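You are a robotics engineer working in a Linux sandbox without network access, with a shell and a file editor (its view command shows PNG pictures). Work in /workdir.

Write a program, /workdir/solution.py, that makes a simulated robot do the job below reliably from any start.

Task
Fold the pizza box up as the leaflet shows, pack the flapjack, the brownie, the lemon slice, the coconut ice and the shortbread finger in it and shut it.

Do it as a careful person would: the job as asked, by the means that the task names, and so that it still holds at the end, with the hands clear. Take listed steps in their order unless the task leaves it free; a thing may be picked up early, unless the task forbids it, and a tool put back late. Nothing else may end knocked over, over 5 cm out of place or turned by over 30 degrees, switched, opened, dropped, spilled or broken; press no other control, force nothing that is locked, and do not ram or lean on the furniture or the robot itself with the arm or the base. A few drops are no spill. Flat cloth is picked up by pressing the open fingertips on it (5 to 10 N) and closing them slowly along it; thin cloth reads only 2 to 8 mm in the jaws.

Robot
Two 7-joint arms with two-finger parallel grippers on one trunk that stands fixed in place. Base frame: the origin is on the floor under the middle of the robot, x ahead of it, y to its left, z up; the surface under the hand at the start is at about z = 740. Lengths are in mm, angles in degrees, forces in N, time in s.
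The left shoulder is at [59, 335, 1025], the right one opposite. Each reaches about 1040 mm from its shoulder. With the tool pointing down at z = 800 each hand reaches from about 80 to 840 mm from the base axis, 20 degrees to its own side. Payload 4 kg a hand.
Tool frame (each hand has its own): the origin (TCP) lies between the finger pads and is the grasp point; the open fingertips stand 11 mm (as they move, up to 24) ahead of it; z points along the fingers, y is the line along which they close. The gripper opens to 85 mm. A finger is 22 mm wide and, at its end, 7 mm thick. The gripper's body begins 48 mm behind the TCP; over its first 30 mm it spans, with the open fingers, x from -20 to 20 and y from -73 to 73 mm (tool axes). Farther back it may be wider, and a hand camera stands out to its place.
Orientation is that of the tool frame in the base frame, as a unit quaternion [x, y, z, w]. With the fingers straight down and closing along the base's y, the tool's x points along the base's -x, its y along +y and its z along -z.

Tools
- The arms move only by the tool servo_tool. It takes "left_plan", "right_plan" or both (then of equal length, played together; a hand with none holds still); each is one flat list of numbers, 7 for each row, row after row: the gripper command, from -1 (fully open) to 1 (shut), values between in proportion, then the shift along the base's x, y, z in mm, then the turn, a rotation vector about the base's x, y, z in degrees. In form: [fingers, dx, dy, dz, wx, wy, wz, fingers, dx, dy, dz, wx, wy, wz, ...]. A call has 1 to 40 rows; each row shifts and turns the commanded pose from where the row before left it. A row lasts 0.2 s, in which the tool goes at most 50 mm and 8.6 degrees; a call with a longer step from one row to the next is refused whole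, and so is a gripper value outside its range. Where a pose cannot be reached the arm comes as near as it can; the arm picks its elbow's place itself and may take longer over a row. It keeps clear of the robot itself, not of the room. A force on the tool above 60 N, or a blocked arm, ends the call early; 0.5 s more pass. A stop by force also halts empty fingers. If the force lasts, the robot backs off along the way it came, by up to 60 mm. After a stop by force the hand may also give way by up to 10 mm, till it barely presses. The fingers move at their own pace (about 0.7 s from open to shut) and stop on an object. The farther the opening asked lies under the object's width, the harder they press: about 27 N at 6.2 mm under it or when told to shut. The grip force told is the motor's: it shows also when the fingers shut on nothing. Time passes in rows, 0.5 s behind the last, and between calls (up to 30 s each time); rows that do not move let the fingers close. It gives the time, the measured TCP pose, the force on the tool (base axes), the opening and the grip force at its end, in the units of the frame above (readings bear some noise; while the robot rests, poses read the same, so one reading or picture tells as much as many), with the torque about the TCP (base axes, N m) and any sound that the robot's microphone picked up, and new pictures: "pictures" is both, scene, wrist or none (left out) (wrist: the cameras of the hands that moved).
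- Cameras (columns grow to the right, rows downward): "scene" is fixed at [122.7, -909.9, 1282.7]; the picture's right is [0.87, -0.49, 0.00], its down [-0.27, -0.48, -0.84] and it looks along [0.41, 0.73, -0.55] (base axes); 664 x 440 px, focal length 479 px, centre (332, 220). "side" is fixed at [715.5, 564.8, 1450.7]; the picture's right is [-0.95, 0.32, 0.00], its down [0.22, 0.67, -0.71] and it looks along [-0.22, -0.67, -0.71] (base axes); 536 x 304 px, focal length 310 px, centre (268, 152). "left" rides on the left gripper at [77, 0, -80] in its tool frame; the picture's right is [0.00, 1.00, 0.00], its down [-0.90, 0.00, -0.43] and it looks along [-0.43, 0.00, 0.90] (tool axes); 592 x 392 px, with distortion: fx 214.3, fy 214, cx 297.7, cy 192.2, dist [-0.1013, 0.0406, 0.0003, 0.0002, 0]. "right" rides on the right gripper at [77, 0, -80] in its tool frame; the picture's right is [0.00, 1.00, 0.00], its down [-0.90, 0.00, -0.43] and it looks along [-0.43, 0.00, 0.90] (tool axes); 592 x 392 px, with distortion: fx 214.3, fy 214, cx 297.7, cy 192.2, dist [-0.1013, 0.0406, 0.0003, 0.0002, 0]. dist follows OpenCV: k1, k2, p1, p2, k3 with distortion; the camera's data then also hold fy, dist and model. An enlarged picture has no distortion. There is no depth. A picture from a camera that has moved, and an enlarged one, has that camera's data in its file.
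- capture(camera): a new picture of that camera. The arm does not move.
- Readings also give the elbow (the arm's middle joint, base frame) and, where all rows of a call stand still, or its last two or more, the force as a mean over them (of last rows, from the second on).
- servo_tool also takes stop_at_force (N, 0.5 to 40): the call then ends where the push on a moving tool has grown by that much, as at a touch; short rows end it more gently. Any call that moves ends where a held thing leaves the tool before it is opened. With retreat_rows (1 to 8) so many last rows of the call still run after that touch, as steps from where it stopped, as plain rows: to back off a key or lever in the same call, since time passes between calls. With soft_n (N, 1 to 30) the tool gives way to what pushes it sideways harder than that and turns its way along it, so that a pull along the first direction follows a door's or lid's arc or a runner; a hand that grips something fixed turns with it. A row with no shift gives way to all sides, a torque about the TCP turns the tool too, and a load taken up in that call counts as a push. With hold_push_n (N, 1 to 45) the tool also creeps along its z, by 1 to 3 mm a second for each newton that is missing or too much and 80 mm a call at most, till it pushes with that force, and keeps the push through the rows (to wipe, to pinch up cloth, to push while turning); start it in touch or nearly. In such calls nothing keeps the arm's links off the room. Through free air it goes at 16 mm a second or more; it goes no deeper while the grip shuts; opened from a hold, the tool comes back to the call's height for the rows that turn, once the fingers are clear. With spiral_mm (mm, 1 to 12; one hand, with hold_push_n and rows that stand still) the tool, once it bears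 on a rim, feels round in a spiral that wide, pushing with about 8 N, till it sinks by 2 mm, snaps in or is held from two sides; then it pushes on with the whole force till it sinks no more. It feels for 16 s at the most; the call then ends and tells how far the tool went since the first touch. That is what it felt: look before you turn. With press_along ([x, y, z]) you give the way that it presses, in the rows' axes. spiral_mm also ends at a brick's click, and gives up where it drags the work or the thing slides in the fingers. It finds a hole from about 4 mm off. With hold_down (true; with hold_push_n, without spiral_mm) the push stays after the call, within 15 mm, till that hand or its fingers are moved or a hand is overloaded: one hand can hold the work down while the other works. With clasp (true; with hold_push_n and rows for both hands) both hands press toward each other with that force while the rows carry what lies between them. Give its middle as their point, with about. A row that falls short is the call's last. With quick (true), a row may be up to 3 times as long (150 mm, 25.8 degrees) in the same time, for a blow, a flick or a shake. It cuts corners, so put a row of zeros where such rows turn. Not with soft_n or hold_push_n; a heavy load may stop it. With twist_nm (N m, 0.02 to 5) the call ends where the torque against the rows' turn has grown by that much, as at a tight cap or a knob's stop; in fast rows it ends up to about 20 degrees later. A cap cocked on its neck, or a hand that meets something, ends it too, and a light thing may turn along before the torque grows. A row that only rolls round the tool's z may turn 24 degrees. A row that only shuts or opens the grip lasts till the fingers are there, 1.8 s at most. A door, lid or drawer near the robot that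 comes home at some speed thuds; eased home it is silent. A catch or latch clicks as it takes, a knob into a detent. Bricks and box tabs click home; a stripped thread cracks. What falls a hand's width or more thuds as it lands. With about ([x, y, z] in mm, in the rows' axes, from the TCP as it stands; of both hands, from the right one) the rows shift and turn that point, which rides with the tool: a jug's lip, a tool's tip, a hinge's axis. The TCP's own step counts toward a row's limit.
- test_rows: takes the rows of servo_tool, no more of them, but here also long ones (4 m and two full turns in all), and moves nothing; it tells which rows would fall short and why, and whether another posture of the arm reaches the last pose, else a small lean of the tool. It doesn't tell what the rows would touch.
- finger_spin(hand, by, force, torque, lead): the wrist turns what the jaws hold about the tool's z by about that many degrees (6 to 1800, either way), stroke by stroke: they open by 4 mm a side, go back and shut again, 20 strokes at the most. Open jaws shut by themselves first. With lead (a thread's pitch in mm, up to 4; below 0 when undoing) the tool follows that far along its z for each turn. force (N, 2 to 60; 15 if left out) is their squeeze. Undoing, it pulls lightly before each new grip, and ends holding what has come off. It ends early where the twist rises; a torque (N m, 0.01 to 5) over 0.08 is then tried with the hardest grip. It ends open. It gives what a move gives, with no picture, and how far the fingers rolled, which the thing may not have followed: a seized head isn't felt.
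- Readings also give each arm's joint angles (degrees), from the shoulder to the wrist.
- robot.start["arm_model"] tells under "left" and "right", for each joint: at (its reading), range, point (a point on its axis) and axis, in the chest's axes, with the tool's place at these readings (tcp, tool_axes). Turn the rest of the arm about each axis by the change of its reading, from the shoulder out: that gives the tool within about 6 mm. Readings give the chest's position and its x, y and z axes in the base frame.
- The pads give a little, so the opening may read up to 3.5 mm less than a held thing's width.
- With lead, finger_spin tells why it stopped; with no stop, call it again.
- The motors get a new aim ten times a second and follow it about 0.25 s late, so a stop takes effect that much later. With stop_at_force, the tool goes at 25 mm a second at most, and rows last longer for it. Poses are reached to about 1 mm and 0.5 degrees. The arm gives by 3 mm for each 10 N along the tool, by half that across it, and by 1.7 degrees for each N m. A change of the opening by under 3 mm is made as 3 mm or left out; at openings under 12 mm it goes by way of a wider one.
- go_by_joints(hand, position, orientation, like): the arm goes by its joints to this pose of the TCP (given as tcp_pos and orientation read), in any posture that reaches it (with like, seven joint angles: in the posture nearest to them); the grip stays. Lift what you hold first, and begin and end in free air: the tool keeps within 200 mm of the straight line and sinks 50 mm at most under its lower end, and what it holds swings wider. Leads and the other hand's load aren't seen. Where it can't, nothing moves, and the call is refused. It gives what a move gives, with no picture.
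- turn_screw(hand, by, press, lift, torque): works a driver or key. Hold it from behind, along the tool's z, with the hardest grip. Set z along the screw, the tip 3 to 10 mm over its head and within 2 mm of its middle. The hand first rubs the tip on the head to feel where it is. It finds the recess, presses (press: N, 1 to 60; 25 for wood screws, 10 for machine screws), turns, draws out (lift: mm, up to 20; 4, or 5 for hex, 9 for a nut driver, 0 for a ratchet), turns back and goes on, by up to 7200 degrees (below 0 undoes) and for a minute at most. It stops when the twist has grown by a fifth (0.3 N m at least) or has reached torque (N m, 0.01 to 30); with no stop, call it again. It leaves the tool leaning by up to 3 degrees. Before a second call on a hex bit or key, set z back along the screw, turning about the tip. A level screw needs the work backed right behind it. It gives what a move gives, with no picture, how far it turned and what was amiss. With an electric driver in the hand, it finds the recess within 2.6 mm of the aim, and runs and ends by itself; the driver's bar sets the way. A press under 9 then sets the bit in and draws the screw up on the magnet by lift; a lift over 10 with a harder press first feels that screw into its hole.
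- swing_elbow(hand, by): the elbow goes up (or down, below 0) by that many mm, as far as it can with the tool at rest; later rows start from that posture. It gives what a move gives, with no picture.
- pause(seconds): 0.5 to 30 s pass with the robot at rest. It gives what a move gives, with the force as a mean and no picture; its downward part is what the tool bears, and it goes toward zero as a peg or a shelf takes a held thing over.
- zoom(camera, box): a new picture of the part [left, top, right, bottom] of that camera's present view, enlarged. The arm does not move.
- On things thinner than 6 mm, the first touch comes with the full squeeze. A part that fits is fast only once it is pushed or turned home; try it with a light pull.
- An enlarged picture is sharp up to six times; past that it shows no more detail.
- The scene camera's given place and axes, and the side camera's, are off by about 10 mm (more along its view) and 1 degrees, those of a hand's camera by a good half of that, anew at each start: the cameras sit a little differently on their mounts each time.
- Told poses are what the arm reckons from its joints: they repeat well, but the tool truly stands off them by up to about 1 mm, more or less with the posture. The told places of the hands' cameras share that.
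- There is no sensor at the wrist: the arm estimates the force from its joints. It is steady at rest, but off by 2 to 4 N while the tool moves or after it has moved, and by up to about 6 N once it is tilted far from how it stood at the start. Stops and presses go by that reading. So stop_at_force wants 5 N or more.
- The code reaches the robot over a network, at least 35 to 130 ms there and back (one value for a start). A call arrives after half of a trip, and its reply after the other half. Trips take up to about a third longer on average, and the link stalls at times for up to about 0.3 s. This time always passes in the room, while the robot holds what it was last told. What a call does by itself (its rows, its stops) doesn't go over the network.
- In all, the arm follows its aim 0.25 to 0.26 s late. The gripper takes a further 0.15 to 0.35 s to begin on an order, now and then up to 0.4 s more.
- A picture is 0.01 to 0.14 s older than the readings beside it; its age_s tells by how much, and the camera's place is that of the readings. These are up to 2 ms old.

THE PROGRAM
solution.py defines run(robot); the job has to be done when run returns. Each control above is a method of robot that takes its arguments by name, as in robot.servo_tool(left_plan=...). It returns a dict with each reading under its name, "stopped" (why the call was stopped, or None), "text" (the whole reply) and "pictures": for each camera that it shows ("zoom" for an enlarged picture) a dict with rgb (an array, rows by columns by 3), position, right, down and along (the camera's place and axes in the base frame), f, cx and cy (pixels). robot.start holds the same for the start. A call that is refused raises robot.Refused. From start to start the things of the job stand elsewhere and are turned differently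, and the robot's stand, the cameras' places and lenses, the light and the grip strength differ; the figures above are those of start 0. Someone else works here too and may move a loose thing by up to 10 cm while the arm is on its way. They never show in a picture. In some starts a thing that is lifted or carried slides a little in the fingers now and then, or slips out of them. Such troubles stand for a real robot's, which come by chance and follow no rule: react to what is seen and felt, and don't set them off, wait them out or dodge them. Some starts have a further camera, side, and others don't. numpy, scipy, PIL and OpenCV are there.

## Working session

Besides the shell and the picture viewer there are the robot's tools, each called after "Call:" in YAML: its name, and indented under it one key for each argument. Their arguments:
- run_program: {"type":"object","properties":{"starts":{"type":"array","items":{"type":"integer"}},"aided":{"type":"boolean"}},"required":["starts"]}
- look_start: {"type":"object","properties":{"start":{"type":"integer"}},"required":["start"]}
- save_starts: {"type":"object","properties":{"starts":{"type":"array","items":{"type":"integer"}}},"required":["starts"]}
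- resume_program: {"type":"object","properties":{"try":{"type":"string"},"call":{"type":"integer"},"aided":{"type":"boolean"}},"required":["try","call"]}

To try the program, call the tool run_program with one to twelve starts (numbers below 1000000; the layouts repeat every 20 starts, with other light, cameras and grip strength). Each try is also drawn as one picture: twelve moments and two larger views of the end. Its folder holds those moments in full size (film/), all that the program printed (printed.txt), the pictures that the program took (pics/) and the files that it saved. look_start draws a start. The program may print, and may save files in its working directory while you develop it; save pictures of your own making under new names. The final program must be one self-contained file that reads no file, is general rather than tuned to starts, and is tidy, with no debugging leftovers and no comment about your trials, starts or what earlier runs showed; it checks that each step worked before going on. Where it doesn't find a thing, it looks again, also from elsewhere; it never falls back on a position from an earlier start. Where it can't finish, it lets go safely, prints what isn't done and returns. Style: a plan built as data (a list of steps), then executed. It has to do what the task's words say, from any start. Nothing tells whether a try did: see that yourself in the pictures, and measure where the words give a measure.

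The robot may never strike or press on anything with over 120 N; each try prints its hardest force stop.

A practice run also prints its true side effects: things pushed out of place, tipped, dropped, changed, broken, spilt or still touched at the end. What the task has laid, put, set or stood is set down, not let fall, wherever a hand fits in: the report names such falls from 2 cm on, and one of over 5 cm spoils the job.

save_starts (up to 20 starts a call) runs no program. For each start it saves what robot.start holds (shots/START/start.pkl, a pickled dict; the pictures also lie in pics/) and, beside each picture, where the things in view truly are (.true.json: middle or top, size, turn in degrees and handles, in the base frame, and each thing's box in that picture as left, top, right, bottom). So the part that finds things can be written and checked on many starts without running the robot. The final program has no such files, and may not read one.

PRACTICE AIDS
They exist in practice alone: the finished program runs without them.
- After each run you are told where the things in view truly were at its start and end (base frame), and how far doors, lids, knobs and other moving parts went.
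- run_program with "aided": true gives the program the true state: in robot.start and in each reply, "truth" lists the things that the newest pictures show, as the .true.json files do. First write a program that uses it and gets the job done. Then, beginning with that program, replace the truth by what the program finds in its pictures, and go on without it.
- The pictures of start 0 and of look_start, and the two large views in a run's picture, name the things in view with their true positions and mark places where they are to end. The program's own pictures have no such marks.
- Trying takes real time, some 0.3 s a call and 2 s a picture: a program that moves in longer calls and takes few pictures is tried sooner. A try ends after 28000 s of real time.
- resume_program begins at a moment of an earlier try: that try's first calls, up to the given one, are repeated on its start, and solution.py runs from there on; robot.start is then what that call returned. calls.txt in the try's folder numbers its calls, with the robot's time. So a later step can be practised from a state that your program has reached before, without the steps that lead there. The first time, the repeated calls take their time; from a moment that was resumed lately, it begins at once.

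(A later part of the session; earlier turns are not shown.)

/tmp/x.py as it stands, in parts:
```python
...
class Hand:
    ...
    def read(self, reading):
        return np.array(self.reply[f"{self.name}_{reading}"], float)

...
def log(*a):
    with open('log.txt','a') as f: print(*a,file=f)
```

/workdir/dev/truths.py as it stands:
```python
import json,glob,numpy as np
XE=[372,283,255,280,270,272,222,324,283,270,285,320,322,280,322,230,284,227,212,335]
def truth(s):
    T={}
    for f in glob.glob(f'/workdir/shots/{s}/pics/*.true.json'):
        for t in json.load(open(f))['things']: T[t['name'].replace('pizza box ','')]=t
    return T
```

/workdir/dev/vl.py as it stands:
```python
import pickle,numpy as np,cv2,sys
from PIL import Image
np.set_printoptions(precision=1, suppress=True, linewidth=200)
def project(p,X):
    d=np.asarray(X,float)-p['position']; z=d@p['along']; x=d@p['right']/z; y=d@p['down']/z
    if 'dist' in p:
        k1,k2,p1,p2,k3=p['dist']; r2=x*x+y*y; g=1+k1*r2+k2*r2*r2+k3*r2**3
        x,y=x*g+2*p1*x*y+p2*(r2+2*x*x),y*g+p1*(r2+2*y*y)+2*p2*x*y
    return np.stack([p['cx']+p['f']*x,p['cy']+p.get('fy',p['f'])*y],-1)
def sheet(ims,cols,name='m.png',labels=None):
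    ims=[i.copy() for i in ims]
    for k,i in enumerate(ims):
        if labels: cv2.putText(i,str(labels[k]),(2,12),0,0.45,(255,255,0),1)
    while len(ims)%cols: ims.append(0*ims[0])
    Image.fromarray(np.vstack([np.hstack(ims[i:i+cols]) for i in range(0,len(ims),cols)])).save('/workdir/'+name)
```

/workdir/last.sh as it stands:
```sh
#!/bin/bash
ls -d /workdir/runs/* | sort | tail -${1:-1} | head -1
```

Call:
resume_program:
  try: "037_start18"
  call: 2

```text
start 18: the program ran to its end; ended at 33 s after 127 calls; force stops 0; side effects: none; picture: runs/038_start18/film.png
truly, at the start (base frame, mm): pizza box middle [403.0, -225.0, 741.0], turned 178.0 degrees; flapjack middle [342.0, 68.0, 749.0], turned -125.0 degrees; pizza box inside top [403.0, -226.0, 743.0], turned 178.0 degrees; brownie middle [510.0, 254.0, 750.0], turned -6.0 degrees; lemon slice middle [380.0, 163.0, 750.0], turned -110.0 degrees; coconut ice middle [308.0, 254.0, 750.0], turned -76.0 degrees; shortbread finger middle [484.0, 134.0, 748.0], turned 51.0 degrees; pizza box front wall middle [407.0, -104.0, 741.0], turned to -0.0 degrees (shut 90.0, open 0.0); pizza box wall top middle [408.0, -77.0, 741.0], turned to -0.0 degrees (shut 90.0, open 0.0); pizza box left front ear middle [523.0, -107.0, 741.0], turned to -0.0 degrees (shut 90.0, open 0.0); pizza box inner wall middle [410.0, -50.0, 741.0], turned to 0.0 degrees (shut 90.0, open 0.0); pizza box left side middle [518.0, -229.0, 741.0], turned to 0.0 degrees (shut 90.0, open 0.0); pizza box right front ear middle [292.0, -98.0, 741.0], turned to -0.0 degrees (shut 90.0, open 0.0); pizza box right side middle [287.0, -220.0, 741.0], turned to 0.0 degrees (shut 90.0, open 0.0); box leaflet middle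 [743.0, -140.0, 873.0], turned -96.0 degrees; pizza box back wall middle [398.0, -345.0, 741.0], turned to -0.0 degrees (shut 90.0, open 0.0)
truly, at the end (base frame, mm): pizza box middle [403.0, -225.0, 741.0], turned 178.0 degrees; flapjack middle [342.0, 68.0, 749.0], turned -125.0 degrees; pizza box inside top [403.0, -226.0, 743.0], turned 178.0 degrees; brownie middle [510.0, 254.0, 750.0], turned -6.0 degrees; lemon slice middle [380.0, 163.0, 750.0], turned -110.0 degrees; coconut ice middle [308.0, 254.0, 750.0], turned -76.0 degrees; shortbread finger middle [484.0, 134.0, 748.0], turned 51.0 degrees; pizza box right front ear middle [292.0, -98.0, 741.0], turned to -0.0 degrees (shut 90.0, open 0.0); pizza box right side middle [287.0, -220.0, 741.0], turned to 0.0 degrees (shut 90.0, open 0.0); pizza box front wall middle [407.0, -104.0, 741.0], turned to -0.0 degrees (shut 90.0, open 0.0); pizza box wall top middle [408.0, -77.0, 741.0], turned to -0.0 degrees (shut 90.0, open 0.0); pizza box inner wall middle [410.0, -50.0, 741.0], turned to 0.0 degrees (shut 90.0, open 0.0); pizza box lid flap middle [389.0, -572.0, 741.0], turned to 0.0 degrees (shut 90.0, open 0.0); pizza box right lid wing middle [287.0, -460.0, 741.0], turned to 0.0 degrees (shut 90.0, open 0.0); pizza box right back ear middle [283.0, -340.0, 741.0], turned to 0.0 degrees (shut 90.0, open 0.0); pizza box left front ear middle [523.0, -107.0, 741.0], turned to -0.0 degrees (shut 90.0, open 0.0)
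truly, parts that move: pizza box front wall turns from 90 (shut) to 0 (open) degrees: -0 at the start, -0 to -0 on the way, -0 at the end; pizza box wall top turns from 90 (shut) to 0 (open) degrees: -0 at the start, -0 to -0 on the way, -0 at the end; pizza box left front ear turns from 90 (shut) to 0 (open) degrees: -0 at the start, -0 to -0 on the way, -0 at the end; pizza box inner wall turns from 90 (shut) to 0 (open) degrees: 0 at the start, 0 to 0 on the way, 0 at the end; pizza box left side turns from 90 (shut) to 0 (open) degrees: 0 at the start, 0 to 0 on the way, 0 at the end; pizza box right front ear turns from 90 (shut) to 0 (open) degrees: -0 at the start, -0 to -0 on the way, -0 at the end; pizza box right side turns from 90 (shut) to 0 (open) degrees: 0 at the start, 0 to 0 on the way, 0 at the end; pizza box back wall turns from 90 (shut) to 0 (open) degrees: -0 at the start, -0 to -0 on the way, -0 at the end
```

```bash
cd /workdir && cat $(./last.sh)/log.txt | cut -c1-200
```

```text
170 0 -0.6 175:ok 190:ok 205:ok 220:ok 240:ok
170 0.15 -0.3 175:B28 190:ok 205:ok 220:ok 240:ok
170 0.25 -0.3 175:B28 190:ok 205:ok 220:ok 240:ok
170 0.4 -0.3 175:B30 190:ok 205:ok 220:ok 240:ok
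170 0.25 0 175:B30 190:ok 205:ok 220:ok 240:ok
90 0 -0.6 175:B23 190:ok 205:ok 220:ok 240:ok
90 0.15 -0.3 175:B25 190:ok 205:ok 220:ok 240:ok
90 0.25 -0.3 175:B27 190:ok 205:ok 220:ok 240:ok
90 0.4 -0.3 175:B28 190:ok 205:ok 220:ok 240:ok
90 0.25 0 175:O!21 190:O!11 205:ok 220:ok 240:ok
130 0 -0.6 175:B28 190:ok 205:ok 220:ok 240:ok
130 0.15 -0.3 175:B28 190:ok 205:ok 220:ok 240:ok
130 0.25 -0.3 175:B30 190:ok 205:ok 220:ok 240:ok
130 0.4 -0.3 175:B31 190:ok 205:ok 220:ok 240:ok
130 0.25 0 175:B28 190:ok 205:ok 220:ok 240:ok
215 0 -0.6 175:B27 190:ok 205:ok 220:ok 240:ok
215 0.15 -0.3 175:B28 190:ok 205:ok 220:ok 240:ok
215 0.25 -0.3 175:B30 190:ok 205:ok 220:ok 240:ok
215 0.4 -0.3 175:B31 190:B7 205:ok 220:ok 240:ok
215 0.25 0 175:B30 190:ok 205:ok 220:ok 240:ok
R 190 -420 165:B35 190:ok 220:ok 260:ok
R 190 -470 165:ok 190:ok 220:ok 260:ok
R 190 -510 165:ok 190:ok 220:ok 260:ok
R 270 -420 165:B37 190:B11 220:ok 260:ok
R 270 -470 165:B24 190:ok 220:ok 260:ok
R 270 -510 165:ok 190:ok 220:ok 260:ok
```

```bash
cd /workdir; python3 - <<'E'
exec(open('/workdir/dev/vl.py').read())
D=pickle.load(open('/workdir/runs/034_start4/data.pkl','rb'))
P=[p for p in D['pics'] if p['cam'] in('left','right')]
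print(' '.join(f"{p['n']}{p['cam'][0]}" for p in P))
sel=[p for p in P if p['n'] in (13,14,60,75,106,125,144,165,195,200,217,235)]
sheet([p['pic']['rgb'][:300,60:530] for p in sel],3,labels=[f"{p['n']} {p['cam']} {p['step'][:25]}" for p in sel])
E
```

```text
3l 4r 8l 9r 13l 14r 16l 17r 23l 26l 29l 32l 35l 40l 41r 43l 44r 52l 57l 58r 60l 61r 69l 75l 80l 81r 83l 84r 92r 98r 106r 111l 112r 114l 115r 125l 129l 132l 135l 138l 144l 165l 170l 171r 173l 174r 180r 183r 186r 195r 200r 205l 206r 208l 209r 217r 223r 229r 235r 240l 241r 243l 244r 251r 254r 257r 260r 263r 269l 270r 272l 283l 285l 295l 297l 308l 310l 321l 323l 331l 333l 334r
```

View /workdir/m.png

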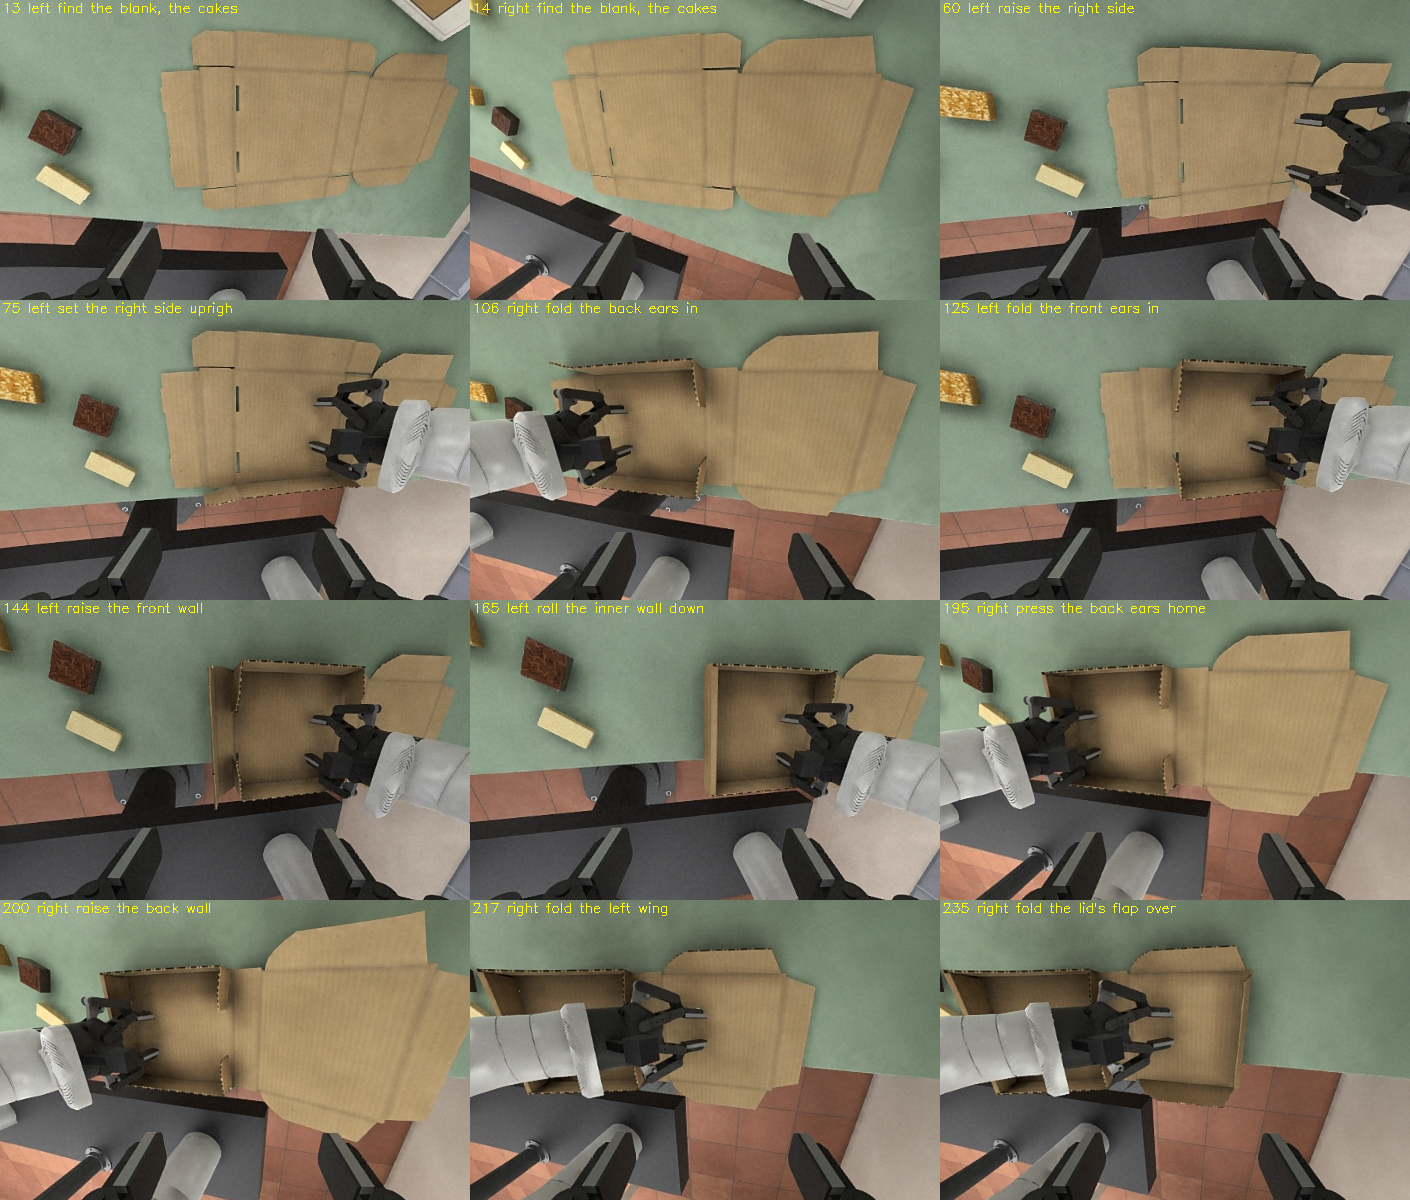

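```bash
cd /workdir && python3 - <<'E'
exec(open('/workdir/dev/vl.py').read()); exec(open('/workdir/dev/truths.py').read())
np.set_printoptions(precision=2)
C=['flapjack','brownie','lemon slice','coconut ice','shortbread finger']
S={k:[] for k in ['table','card','floor','grey']+C}; crops=[]
for s in range(20):
    d=pickle.load(open(f'shots/{s}/start.pkl','rb')); T=truth(s); row=[]
    for c in('left','right'):
        p=d['pictures'][c]; L=np.log(cv2.GaussianBlur(p['rgb'].astype(np.float32),(0,0),1)+4)
        F=np.dstack([L[...,0]-L[...,1],L[...,1]-L[...,2],L[...,1]])
        g=F[(F[...,0]<-0.08)&(F[...,1]>0)&(F[...,2]>4.2)]; t=np.median(g,0); S['table'].append(t)
        r=F[(F[...,0]-t[0]>0.55)&(F[...,1]-t[1]<0.2)&(F[...,2]>3.8)]
        if len(r)>3000: S['floor'].append(np.median(r,0)-t)
        S['grey'].append(np.median(F[350:390,250:340].reshape(-1,3),0)-t)
        def at(X,r):
            u=project(p,X).round().astype(int)
            if 10<u[0]<580 and 10<u[1]<222: return np.median(F[u[1]-r:u[1]+r+1,u[0]-r:u[0]+r+1].reshape(-1,3),0)-t
        v=at(T['pizza box']['centre'],8)
        if v is not None: S['card'].append(v)
        if c=='left':
            for k in C:
                X=np.array(T[k]['centre'])+[0,0,9]; v=at(X,2)
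                if v is not None: S[k].append(v)
                u=project(p,X); row.append(cv2.resize(cv2.getRectSubPix(p['rgb'],(56,56),(float(u[0]),float(u[1]))),(70,70)))
    crops.append(np.vstack(row))
for k,v in S.items():
    v=np.array(v); print(k,len(v),'med',np.median(v,0),'lo',np.percentile(v,7,0),'hi',np.percentile(v,93,0))
sheet(crops,20)
E
```

```text
table 40 med [-0.14  0.13  5.09] lo [-0.19  0.06  4.74] hi [-0.09  0.19  5.24]
card 36 med [0.28 0.15 0.  ] lo [ 0.28  0.14 -0.09] hi [0.29 0.17 0.15]
floor 10 med [ 0.56  0.12 -1.01] lo [ 0.56  0.1  -1.12] hi [ 0.58  0.13 -0.61]
grey 40 med [ 0.16 -0.1  -1.3 ] lo [ 0.02 -0.18 -1.61] hi [ 0.18 -0.07  0.13]
flapjack 14 med [0.36 0.44 0.05] lo [ 0.28  0.31 -0.04] hi [0.38 0.52 0.24]
brownie 19 med [ 0.54  0.16 -0.95] lo [ 0.31 -0.04 -1.12] hi [ 0.62  0.27 -0.4 ]
lemon slice 19 med [0.18 0.29 0.33] lo [0.12 0.13 0.24] hi [0.2  0.39 0.38]
coconut ice 19 med [ 0.42 -0.21  0.07] lo [ 0.22 -0.22  0.01] hi [ 0.47 -0.17  0.28]
shortbread finger 16 med [0.2  0.12 0.29] lo [ 0.12 -0.02  0.15] hi [0.23 0.16 0.36]
```

View /workdir/m.png

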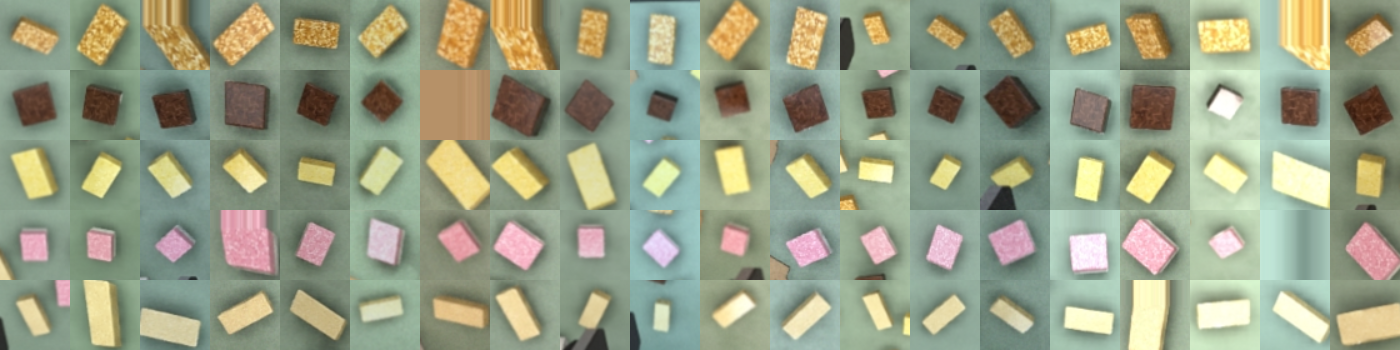

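```bash
cd /workdir && python3 - <<'E'
exec(open('/workdir/dev/vl.py').read())
D=pickle.load(open('/workdir/runs/034_start4/data.pkl','rb'))
P=[p for p in D['pics'] if p['cam'] in('left','right')]
sel=[p for p in P if p['n'] in (269,270,272,283,308,321,323,331,333)]
sheet([p['pic']['rgb'][:300,60:530] for p in sel],3,labels=[f"{p['n']} {p['cam']} {p['step'][:25]}" for p in sel])
np.set_printoptions(precision=2)
for c in('left','right'):
  o=[]
  for p in P[::4]:
    if p['cam']!=c: continue
    L=np.log(cv2.GaussianBlur(p['pic']['rgb'].astype(np.float32),(0,0),1)+4); F=np.dstack([L[...,0]-L[...,1],L[...,1]-L[...,2],L[...,1]])
    o.append(np.median(F[(F[...,0]<-0.08)&(F[...,1]>0)&(F[...,2]>4.2)],0))
  print(c,np.min(o,0),np.max(o,0))
E
```

```text
left [-0.13  0.14  4.86] [-0.12  0.16  5.09]
right [-0.13  0.17  4.88] [-0.12  0.18  5.03]
```

View /workdir/m.png

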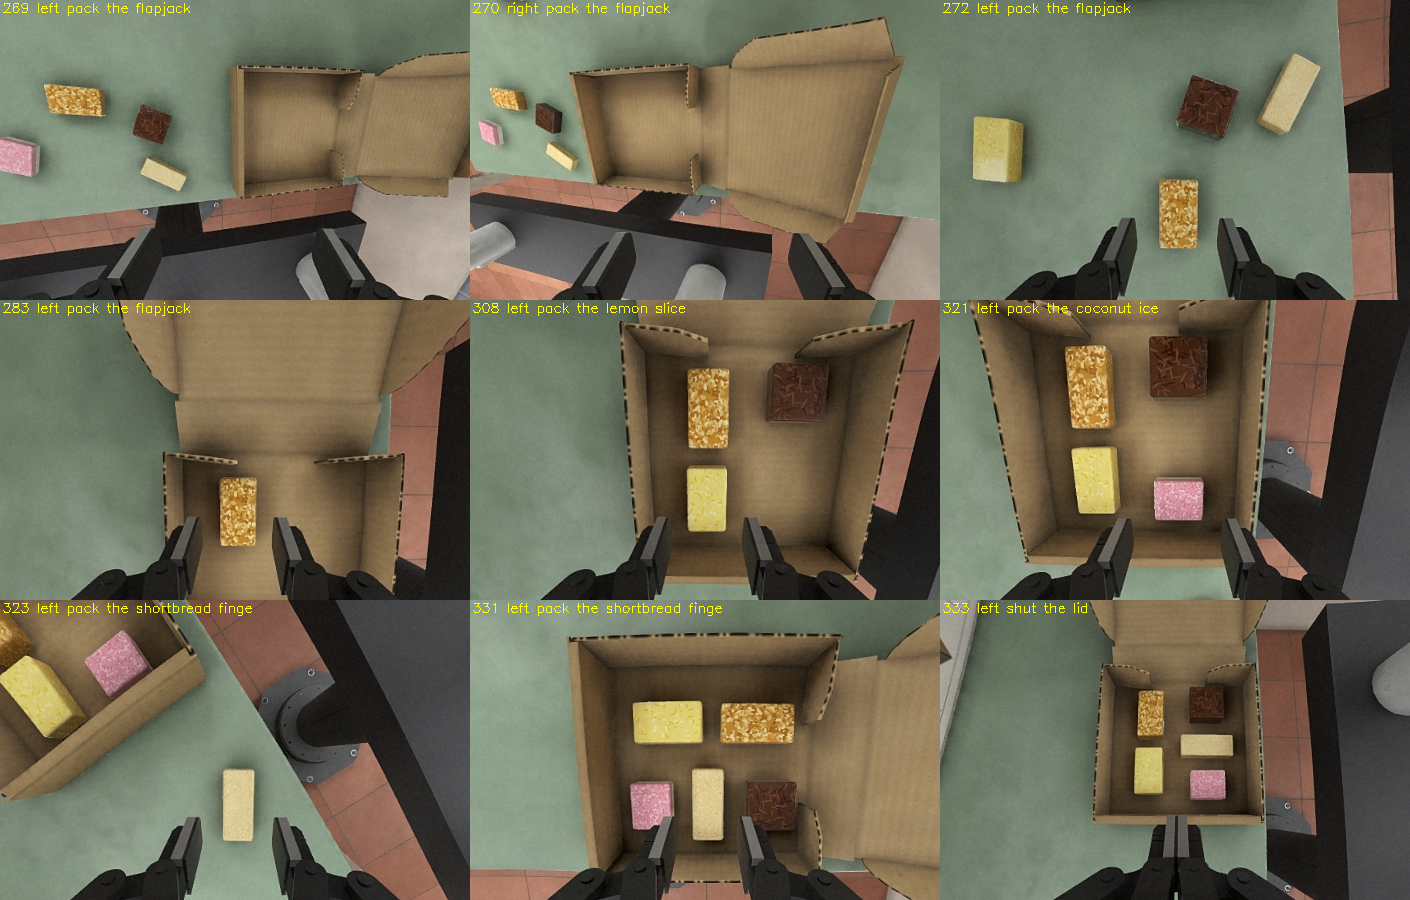

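```bash
cd /workdir; ls; wc -l src/*
```

```text
dev
keep
last.sh
lg.sh
m.png
m_left0.png
m_left1.png
m_right0.png
m_right1.png
m_scene0.png
m_scene1.png
mk.sh
mk0.sh
mont.py
pics
runs
shots
solution.py
src
start0
summ.py
  251 src/a_base.py
  178 src/b_box.py
   15 src/d_survey.py
  138 src/e_job.py
  235 src/f_fold.py
   72 src/g_pack.py
   83 src/h_plan.py
  972 total
```

```bash
cd /workdir; cat src/a_base.py src/b_box.py
```

```text
"""Fold a pizza box, pack five cakes in it and shut it.

The job is the list PLAN at the end of this file. Each step has an action and a check; a step whose
check fails is repeated. Everything is located with the two hand cameras, by fitting a hinged model
of the card to its outline against the table top.

Box frame: the origin is on the table under the middle of the base, +y points to the lid, +x to the
box's right side. The box is folded with its right side towards the robot, where flaps can hang over
the table's edge and a finger can get under them. Lengths are in mm, angles in degrees.
"""
import itertools
import re
from dataclasses import dataclass, field, replace
from typing import Callable

import cv2
import numpy as np
from scipy.spatial.transform import Rotation

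TABLE = 740.0
SHOULDERS = {"left": (59.0, 335.0, 1025.0), "right": (59.0, -335.0, 1025.0)}
WRIST_BACK = 309.0  # from the TCP back to the wrist's centre
REACH = (270.0, 715.0)  # of the wrist's centre from its shoulder
MAST_X = 120.0  # a wrist that reaches across to the other side has to stay ahead of this


class Failed(Exception):
    """Something could not be done or found."""


# ---------------------------------------------------------------------------------------------
# Geometry
# ---------------------------------------------------------------------------------------------

def vec(*values):
    return np.array(values, float)


UP = vec(0, 0, 1)


def unit(v):
    v = np.asarray(v, float)
    return v / np.linalg.norm(v)


def cos(degrees):
    return np.cos(np.radians(degrees))


def sin(degrees):
    return np.sin(np.radians(degrees))


def bearing(v):
    return float(np.degrees(np.arctan2(v[1], v[0])))


def wrap(degrees, period=360):
    return (degrees + period / 2) % period - period / 2


def turn(rotation_vector):
    return Rotation.from_rotvec(rotation_vector, degrees=True).as_matrix()


def spin(degrees):
    return turn(UP * degrees)


def turn_between(first, second):
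    return Rotation.from_matrix(second @ first.T).as_rotvec(degrees=True)


def steps(start, end, size=8):
    """Evenly spaced values from start to end, at most `size` apart."""
    return list(np.linspace(start, end, int(np.ceil(abs(end - start) / size)) + 1))


def tilt_towards(axis):
    """The rotation vector that brings a downward tool axis onto `axis`."""
    normal = np.cross(-UP, axis)
    size = np.linalg.norm(normal)
    return normal / size * np.degrees(np.arctan2(size, -axis[2])) if size > 1e-9 else normal


def tool_axes(tilt, azimuth):
    """A downward tool with its camera towards `azimuth`, tilted by a rotation vector."""
    return turn(tilt) @ spin(azimuth) @ np.diag([1.0, -1.0, -1.0])


def leaning(lean_x, lean_y, azimuth):
    """A downward tool whose wrist leans by these tangents."""
    return tool_axes(tilt_towards(unit([-lean_x, -lean_y, -1])), azimuth)


def tip_length(width):
    """How far the fingertips stand ahead of the TCP at this opening."""
    return float(np.interp(width, [0, 20, 40, 60, 70, 85], [24, 23.8, 22.3, 19, 16.5, 11]))


# ---------------------------------------------------------------------------------------------
# Arms
# ---------------------------------------------------------------------------------------------

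@dataclass
class Pose:
    """A waypoint of the TCP. What is None stays as it is; it takes at least `rows` rows."""
    place: np.ndarray = None
    axes: np.ndarray = None
    width: float = None
    rows: int = 1

    def shifted(self, by):
        return replace(self, place=self.place + by)

    def slow(self, rows):
        return replace(self, rows=rows)


class Hand:
    """One arm: its commanded pose, its newest readings and its ways of moving."""

    def __init__(self, robot, name):
        self.robot, self.name = robot, name
        self.reply = robot.start
        self.width = self.read("width")
        self.holding = False
        self.sync()

    def read(self, reading):
        return np.array(self.reply[f"{self.name}_{reading}"], float)

    def sync(self):
        """Take the measured pose as the commanded one."""
        self.place = self.read("tcp_pos")
        self.axes = Rotation.from_quat(self.read("orientation")).as_matrix()

    def move(self, *path, **options):
        return move_hands({self: path}, **options)

    def grip(self, width, rows=3):
        self.move(Pose(width=width), Pose(rows=rows))

    def press(self, force, rows=4):
        """Push down with this force, and go on pushing until the hand is next moved."""
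        reply = self.move(Pose(rows=rows), hold_push_n=force, hold_down=True, press_along=[0, 0, -1])
        self.holding = True
        return reply

    def let_go(self, way=(0, 0, 40), width=None):
        """End a push. The commanded pose lay inside the work, so it is read anew in free air."""
        if self.holding:
            self.move(Pose(self.place + way, width=width, rows=3), slack=45)
            self.sync()
            self.holding = False

    def within_reach(self, pose):
        """The pose, leaned about the fingertips until the wrist is where the arm can have it."""
        axes, length = pose.axes, tip_length(pose.width)
        tip = pose.place + length * axes[:, 2]
        for _ in range(35):
            wrist = tip - (length + WRIST_BACK) * axes[:, 2]
            arm = wrist - SHOULDERS[self.name]
            beyond = np.linalg.norm(arm) - np.clip(np.linalg.norm(arm), *REACH)
            if wrist[0] < MAST_X and wrist[1] * SHOULDERS[self.name][1] < 0:
                way = vec(1, 0, 0)
            elif beyond:
                way = -beyond * arm
            else:
                break
            axes = turn(unit(np.cross(way, axes[:, 2]))) @ axes
        return replace(pose, place=tip - length * axes[:, 2], axes=axes)

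    def roll(self, place, axes):
        """The camera's azimuth, unwrapped so that the last joint's stop is never crossed."""
        tilt = tilt_towards(axes[:, 2])
        azimuth = bearing(turn(-tilt) @ axes[:, 0])
        shoulder = bearing(SHOULDERS[self.name] - (place - WRIST_BACK * axes[:, 2])) % 360
        first = shoulder - 14 if self.name == "left" else shoulder - 338
        return first + (azimuth - first) % 360

    def travel(self, pose, height=130):
        """Rise to `height` over the table, cross over while turning, and come down on `pose`."""
        self.let_go()
        start, end = self.place.copy(), pose.place.copy()
        start[2], end[2] = max(start[2], TABLE + height), max(end[2], TABLE + height)
        tilts = tilt_towards(self.axes[:, 2]), tilt_towards(pose.axes[:, 2])
        rolls = self.roll(start, self.axes), self.roll(end, pose.axes)
        swing = np.hypot(rolls[1] - rolls[0], np.linalg.norm(tilts[1] - tilts[0]))
        count = int(np.ceil(max(swing / 7.5, np.linalg.norm(end - start) / 44, 1)))
        path = [Pose(start)]
        for t in np.arange(1, count + 1) / count:
            axes = tool_axes(tilts[0] + (tilts[1] - tilts[0]) * t, rolls[0] + (rolls[1] - rolls[0]) * t)
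            path.append(Pose(start + (end - start) * t, axes, pose.width))
        self.move(*path, pose)
        if np.linalg.norm(self.read("tcp_pos") - self.place) > 3:
            self.sync()
            self.move(pose)


def plan_rows(paths, step):
    """Rows for each hand, all in time with each other, and the waypoint that each row heads for."""
    rows, heading = {hand: [] for hand in paths}, []
    ends = {hand: Pose(hand.place, hand.axes, hand.width) for hand in paths}
    for index, poses in enumerate(zip(*paths.values())):
        legs, count = {}, 1
        for hand, pose in zip(paths, poses):
            old = ends[hand]
            new = ends[hand] = Pose(old.place if pose.place is None else pose.place,
                                    old.axes if pose.axes is None else pose.axes,
                                    old.width if pose.width is None else pose.width)
            shift, rotation = legs[hand] = new.place - old.place, turn_between(old.axes, new.axes)
            needed = max(np.linalg.norm(shift) / step, np.linalg.norm(rotation) / 8)
            count = max(count, pose.rows, int(np.ceil(needed)))
        for hand, (shift, rotation) in legs.items():
            fingers = np.clip(1 - 2 * ends[hand].width / 85, -1, 1)
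            rows[hand] += [[fingers, *(shift / count), *(rotation / count)]] * count
        heading += [index] * count
    return rows, heading, ends


def move_hands(paths, step=45, slack=25, **options):
    """Take hands along paths of equally many waypoints. Returns the last reply."""
    robot = next(iter(paths)).robot
    for _ in range(8):
        rows, heading, ends = plan_rows(paths, step)
        for first in range(0, len(heading), 40):
            plans = {f"{hand.name}_plan": np.ravel(rows[hand][first:first + 40]).tolist() for hand in paths}
            reply = robot.servo_tool(**plans, **options)
            if reply["stopped"]:
                break
        for hand, end in ends.items():
            hand.reply, hand.place, hand.axes, hand.width = reply, end.place, end.axes, end.width
            if reply["stopped"] or "hold_push_n" in options:
                hand.sync()
        if not reply["stopped"]:
            break
        if "held thing" not in reply["stopped"]:
            raise Failed(reply["stopped"])
        if options:
            return reply
        # Open fingers that come off the card count as a lost load; the way is simply taken up again.
        row = re.search(r"row (\d+)", reply["stopped"])
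        reached = heading[min(first + int(row.group(1)) - 1, len(heading) - 1)] if row else heading[-1]
        paths = {hand: [*path[reached:], ends[hand]] for hand, path in paths.items()}
    for hand, end in ends.items():
        if np.linalg.norm(hand.read("tcp_pos") - end.place) > slack:
            hand.sync()
            raise Failed(f"the {hand.name} hand fell short of its goal")
    return reply


# ---------------------------------------------------------------------------------------------
# The box
# ---------------------------------------------------------------------------------------------

CARD = 3.0  # thickness
HINGE = CARD / 2  # height of a crease that lies on the table
SIDE_X, EAR_Y, WALL_Y, LID_Y, WING_X, FLAP_Y = 91.5, 93.5, 96.5, 146.0, 86.5, 328.0
WALL, WING, FLAP = 49.0, 41.5, 41.0  # how far these reach from their creases


@dataclass(frozen=True)
class Panel:
    """A rigid part of the blank: its outline when flat, and the crease that joins it to its parent."""
    parent: str
    crease: tuple  # a point on the crease
    outward: tuple  # across the crease, into this panel
    outline: tuple


def symmetric(*half):
    return half + tuple((-x, y) for x, y in reversed(half))


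def make_panels():
    front = symmetric((94, -96.5), (94, -145))
    panels = {
        "base": Panel("", (0, 0), (0, -1), symmetric((91.5, 96.5), (91.5, -96.5))),
        "front wall": Panel("base", (0, -WALL_Y), (0, -1), front),
        "wall top": Panel("front wall", (0, -145), (0, -1), symmetric((90, -145), (90, -151.5))),
        "inner wall": Panel("wall top", (0, -151.5), (0, -1), symmetric(
            (90, -151.5), (86.5, -198), (67, -198), (66, -201), (36, -201), (35, -198))),
        "back wall": Panel("base", (0, WALL_Y), (0, 1), symmetric((93, WALL_Y), (93, LID_Y))),
        "lid": Panel("back wall", (0, LID_Y), (0, 1), symmetric((88.5, LID_Y), (88.5, FLAP_Y))),
        "lid flap": Panel("lid", (0, FLAP_Y), (0, 1), symmetric((83, FLAP_Y), (72, FLAP_Y + FLAP))),
    }
    right_hand_parts = {
        "side": Panel("base", (SIDE_X, 0), (1, 0),
                      ((SIDE_X, -EAR_Y), (140.5, -EAR_Y), (140.5, EAR_Y), (SIDE_X, EAR_Y))),
        "front ear": Panel("side", (0, -EAR_Y), (0, -1),
                           ((95, -EAR_Y), (138.5, -EAR_Y), (138.5, -135), (128, -153), (95, -153))),
        "back ear": Panel("side", (0, EAR_Y), (0, 1),
                          ((95, EAR_Y), (138.5, EAR_Y), (138.5, 133), (128, 150), (95, 150))),
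        "lid wing": Panel("lid", (WING_X, 0), (1, 0),
                          ((WING_X, 153), (102, 156), (116, 165), (125, 179), (128, 196), (128, 306), (WING_X, 322))),
    }
    for (hand, sign), (name, panel) in itertools.product((("right", 1), ("left", -1)), right_hand_parts.items()):
        crease, outward, *outline = [(sign * x, y) for x, y in (panel.crease, panel.outward, *panel.outline)]
        parent = f"{hand} side" if panel.parent == "side" else panel.parent
        panels[f"{hand} {name}"] = Panel(parent, crease, outward, tuple(outline))
    return panels


PANELS = make_panels()


@dataclass
class Box:
    """Where the box is and how far its creases are bent, with a doubt (in degrees) for each.

    The angle of "base" is how far the tray is tipped up about its back crease. That of the back
    wall is taken from the table, all others from the parent panel."""
    x: float
    y: float
    yaw: float
    angles: dict = field(default_factory=lambda: dict.fromkeys(PANELS, 0.0))
    doubts: dict = field(default_factory=dict)

    def expect(self, name, angle, doubt):
        self.angles[name], self.doubts[name] = float(angle), doubt

    def vector(self, *v):
        return spin(self.yaw) @ vec(*v)

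    def point(self, *p):
        return vec(self.x, self.y, TABLE) + self.vector(*p)

    def local(self, point):
        return spin(-self.yaw) @ (point - self.point(0, 0, 0))

    def tip(self, point, tool, width=0, rows=1, contact=None):
        """The pose that has the fingertips' middle (or the tool point `contact`) at a point of the box frame."""
        axes = spin(self.yaw) @ tool
        contact = vec(0, 0, tip_length(width)) if contact is None else contact
        return Pose(self.point(*point) - axes @ contact, axes, width, rows)

    def frames(self):
        """For each panel the rotation and shift that take its flat outline to the base frame."""
        table = spin(self.yaw), self.point(0, 0, HINGE)
        frames = {}
        for name, panel in PANELS.items():
            axes, origin = table if name in ("base", "back wall") else frames[panel.parent]
            crease = vec(0, WALL_Y, 0) if name == "base" else vec(*panel.crease, 0)
            bend = turn(np.cross(vec(*panel.outward, 0), UP) * self.angles[name])
            frames[name] = axes @ bend, origin + axes @ (crease - bend @ crease)
        return frames

    def outlines(self):
        """The corners of each panel in the base frame."""
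        return {name: np.pad(PANELS[name].outline, ((0, 0), (0, 1))) @ axes.T + origin
                for name, (axes, origin) in self.frames().items()}

    def top(self):
        return max(corners[:, 2].max() for corners in self.outlines().values()) - TABLE

    def gap(self, points):
        """The least distance, seen from above, from the box to any of these points."""
        hulls = [cv2.convexHull(corners[:, :2].astype(np.float32)) for corners in self.outlines().values()]
        return min(-cv2.pointPolygonTest(hull, (float(x), float(y)), True) for hull in hulls for x, y, *_ in points)

    def between(self, other, share):
        return replace(self, x=self.x + share * (other.x - self.x), y=self.y + share * (other.y - self.y),
                       yaw=self.yaw + share * wrap(other.yaw - self.yaw))

    def swing(self, crease, outward, length, tool, angles, bite):
        """Poses of the shut fingers that push a flap to these angles from its outer face.

        While the flap is flatter than the fingers, its edge rides on them, `bite` behind their tip;
        from there on their tip presses on it, `bite` inside its edge."""
        crease, outward = vec(*crease), vec(*outward, 0)
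        slope = np.degrees(np.arctan2(-tool[2, 2], -tool[:, 2] @ outward))

        def along(angle):
            return outward * cos(angle) + UP * sin(angle)

        poses = []
        for angle in angles:
            face = max(angle, slope)
            push = tool.T @ along(face + (96 if angle < slope + 6 else 90))
            corner = vec(9 * np.clip(12 * push[0], -1, 1), 5 * np.clip(12 * push[1], -1, 1), 22) + 2 * push
            point = crease + length * along(angle) - bite * along(face) + HINGE * along(face - 90)
            poses.append(self.tip(point, tool, contact=corner))
        return poses


def tip_drop(axes, width):
    """How far the lowest corner of the fingertips lies under their middle."""
    return 9 * abs(axes[2, 0]) + (width / 2 + 5) * abs(axes[2, 1])


def above_table(poses):
    """These poses, raised where a fingertip would touch the table."""
    floors = [TABLE + 2 + tip_drop(pose.axes, 0) - tip_length(0) * pose.axes[2, 2] for pose in poses]
    return [pose.shifted(UP * max(floor - pose.place[2], 0)) for pose, floor in zip(poses, floors)]


@dataclass
class Edge:
    """The table's near edge: the line x = `x` + `slope` * y."""
    x: float
    slope: float

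    def inset(self, point):
        return point[0] - self.x - self.slope * point[1]


# ---------------------------------------------------------------------------------------------
# The cakes
# ---------------------------------------------------------------------------------------------

SIZES = {"flapjack": (62, 34, 19), "brownie": (44, 44, 21), "lemon slice": (58, 34, 21),
         "coconut ice": (44, 36, 20), "shortbread finger": (66, 28, 17)}


@dataclass
class Cake:
    """A block that stands on a level at height z. Its size is along its yaw, across it, and up."""
    name: str
    size: tuple
    x: float
    y: float
    z: float
    yaw: float

    def corners(self):
        signs = np.array([(x, y, z) for z in (0, 1) for x, y in ((.5, .5), (-.5, .5), (-.5, -.5), (.5, -.5))])
        return (signs * self.size) @ spin(self.yaw).T + (self.x, self.y, self.z)
```

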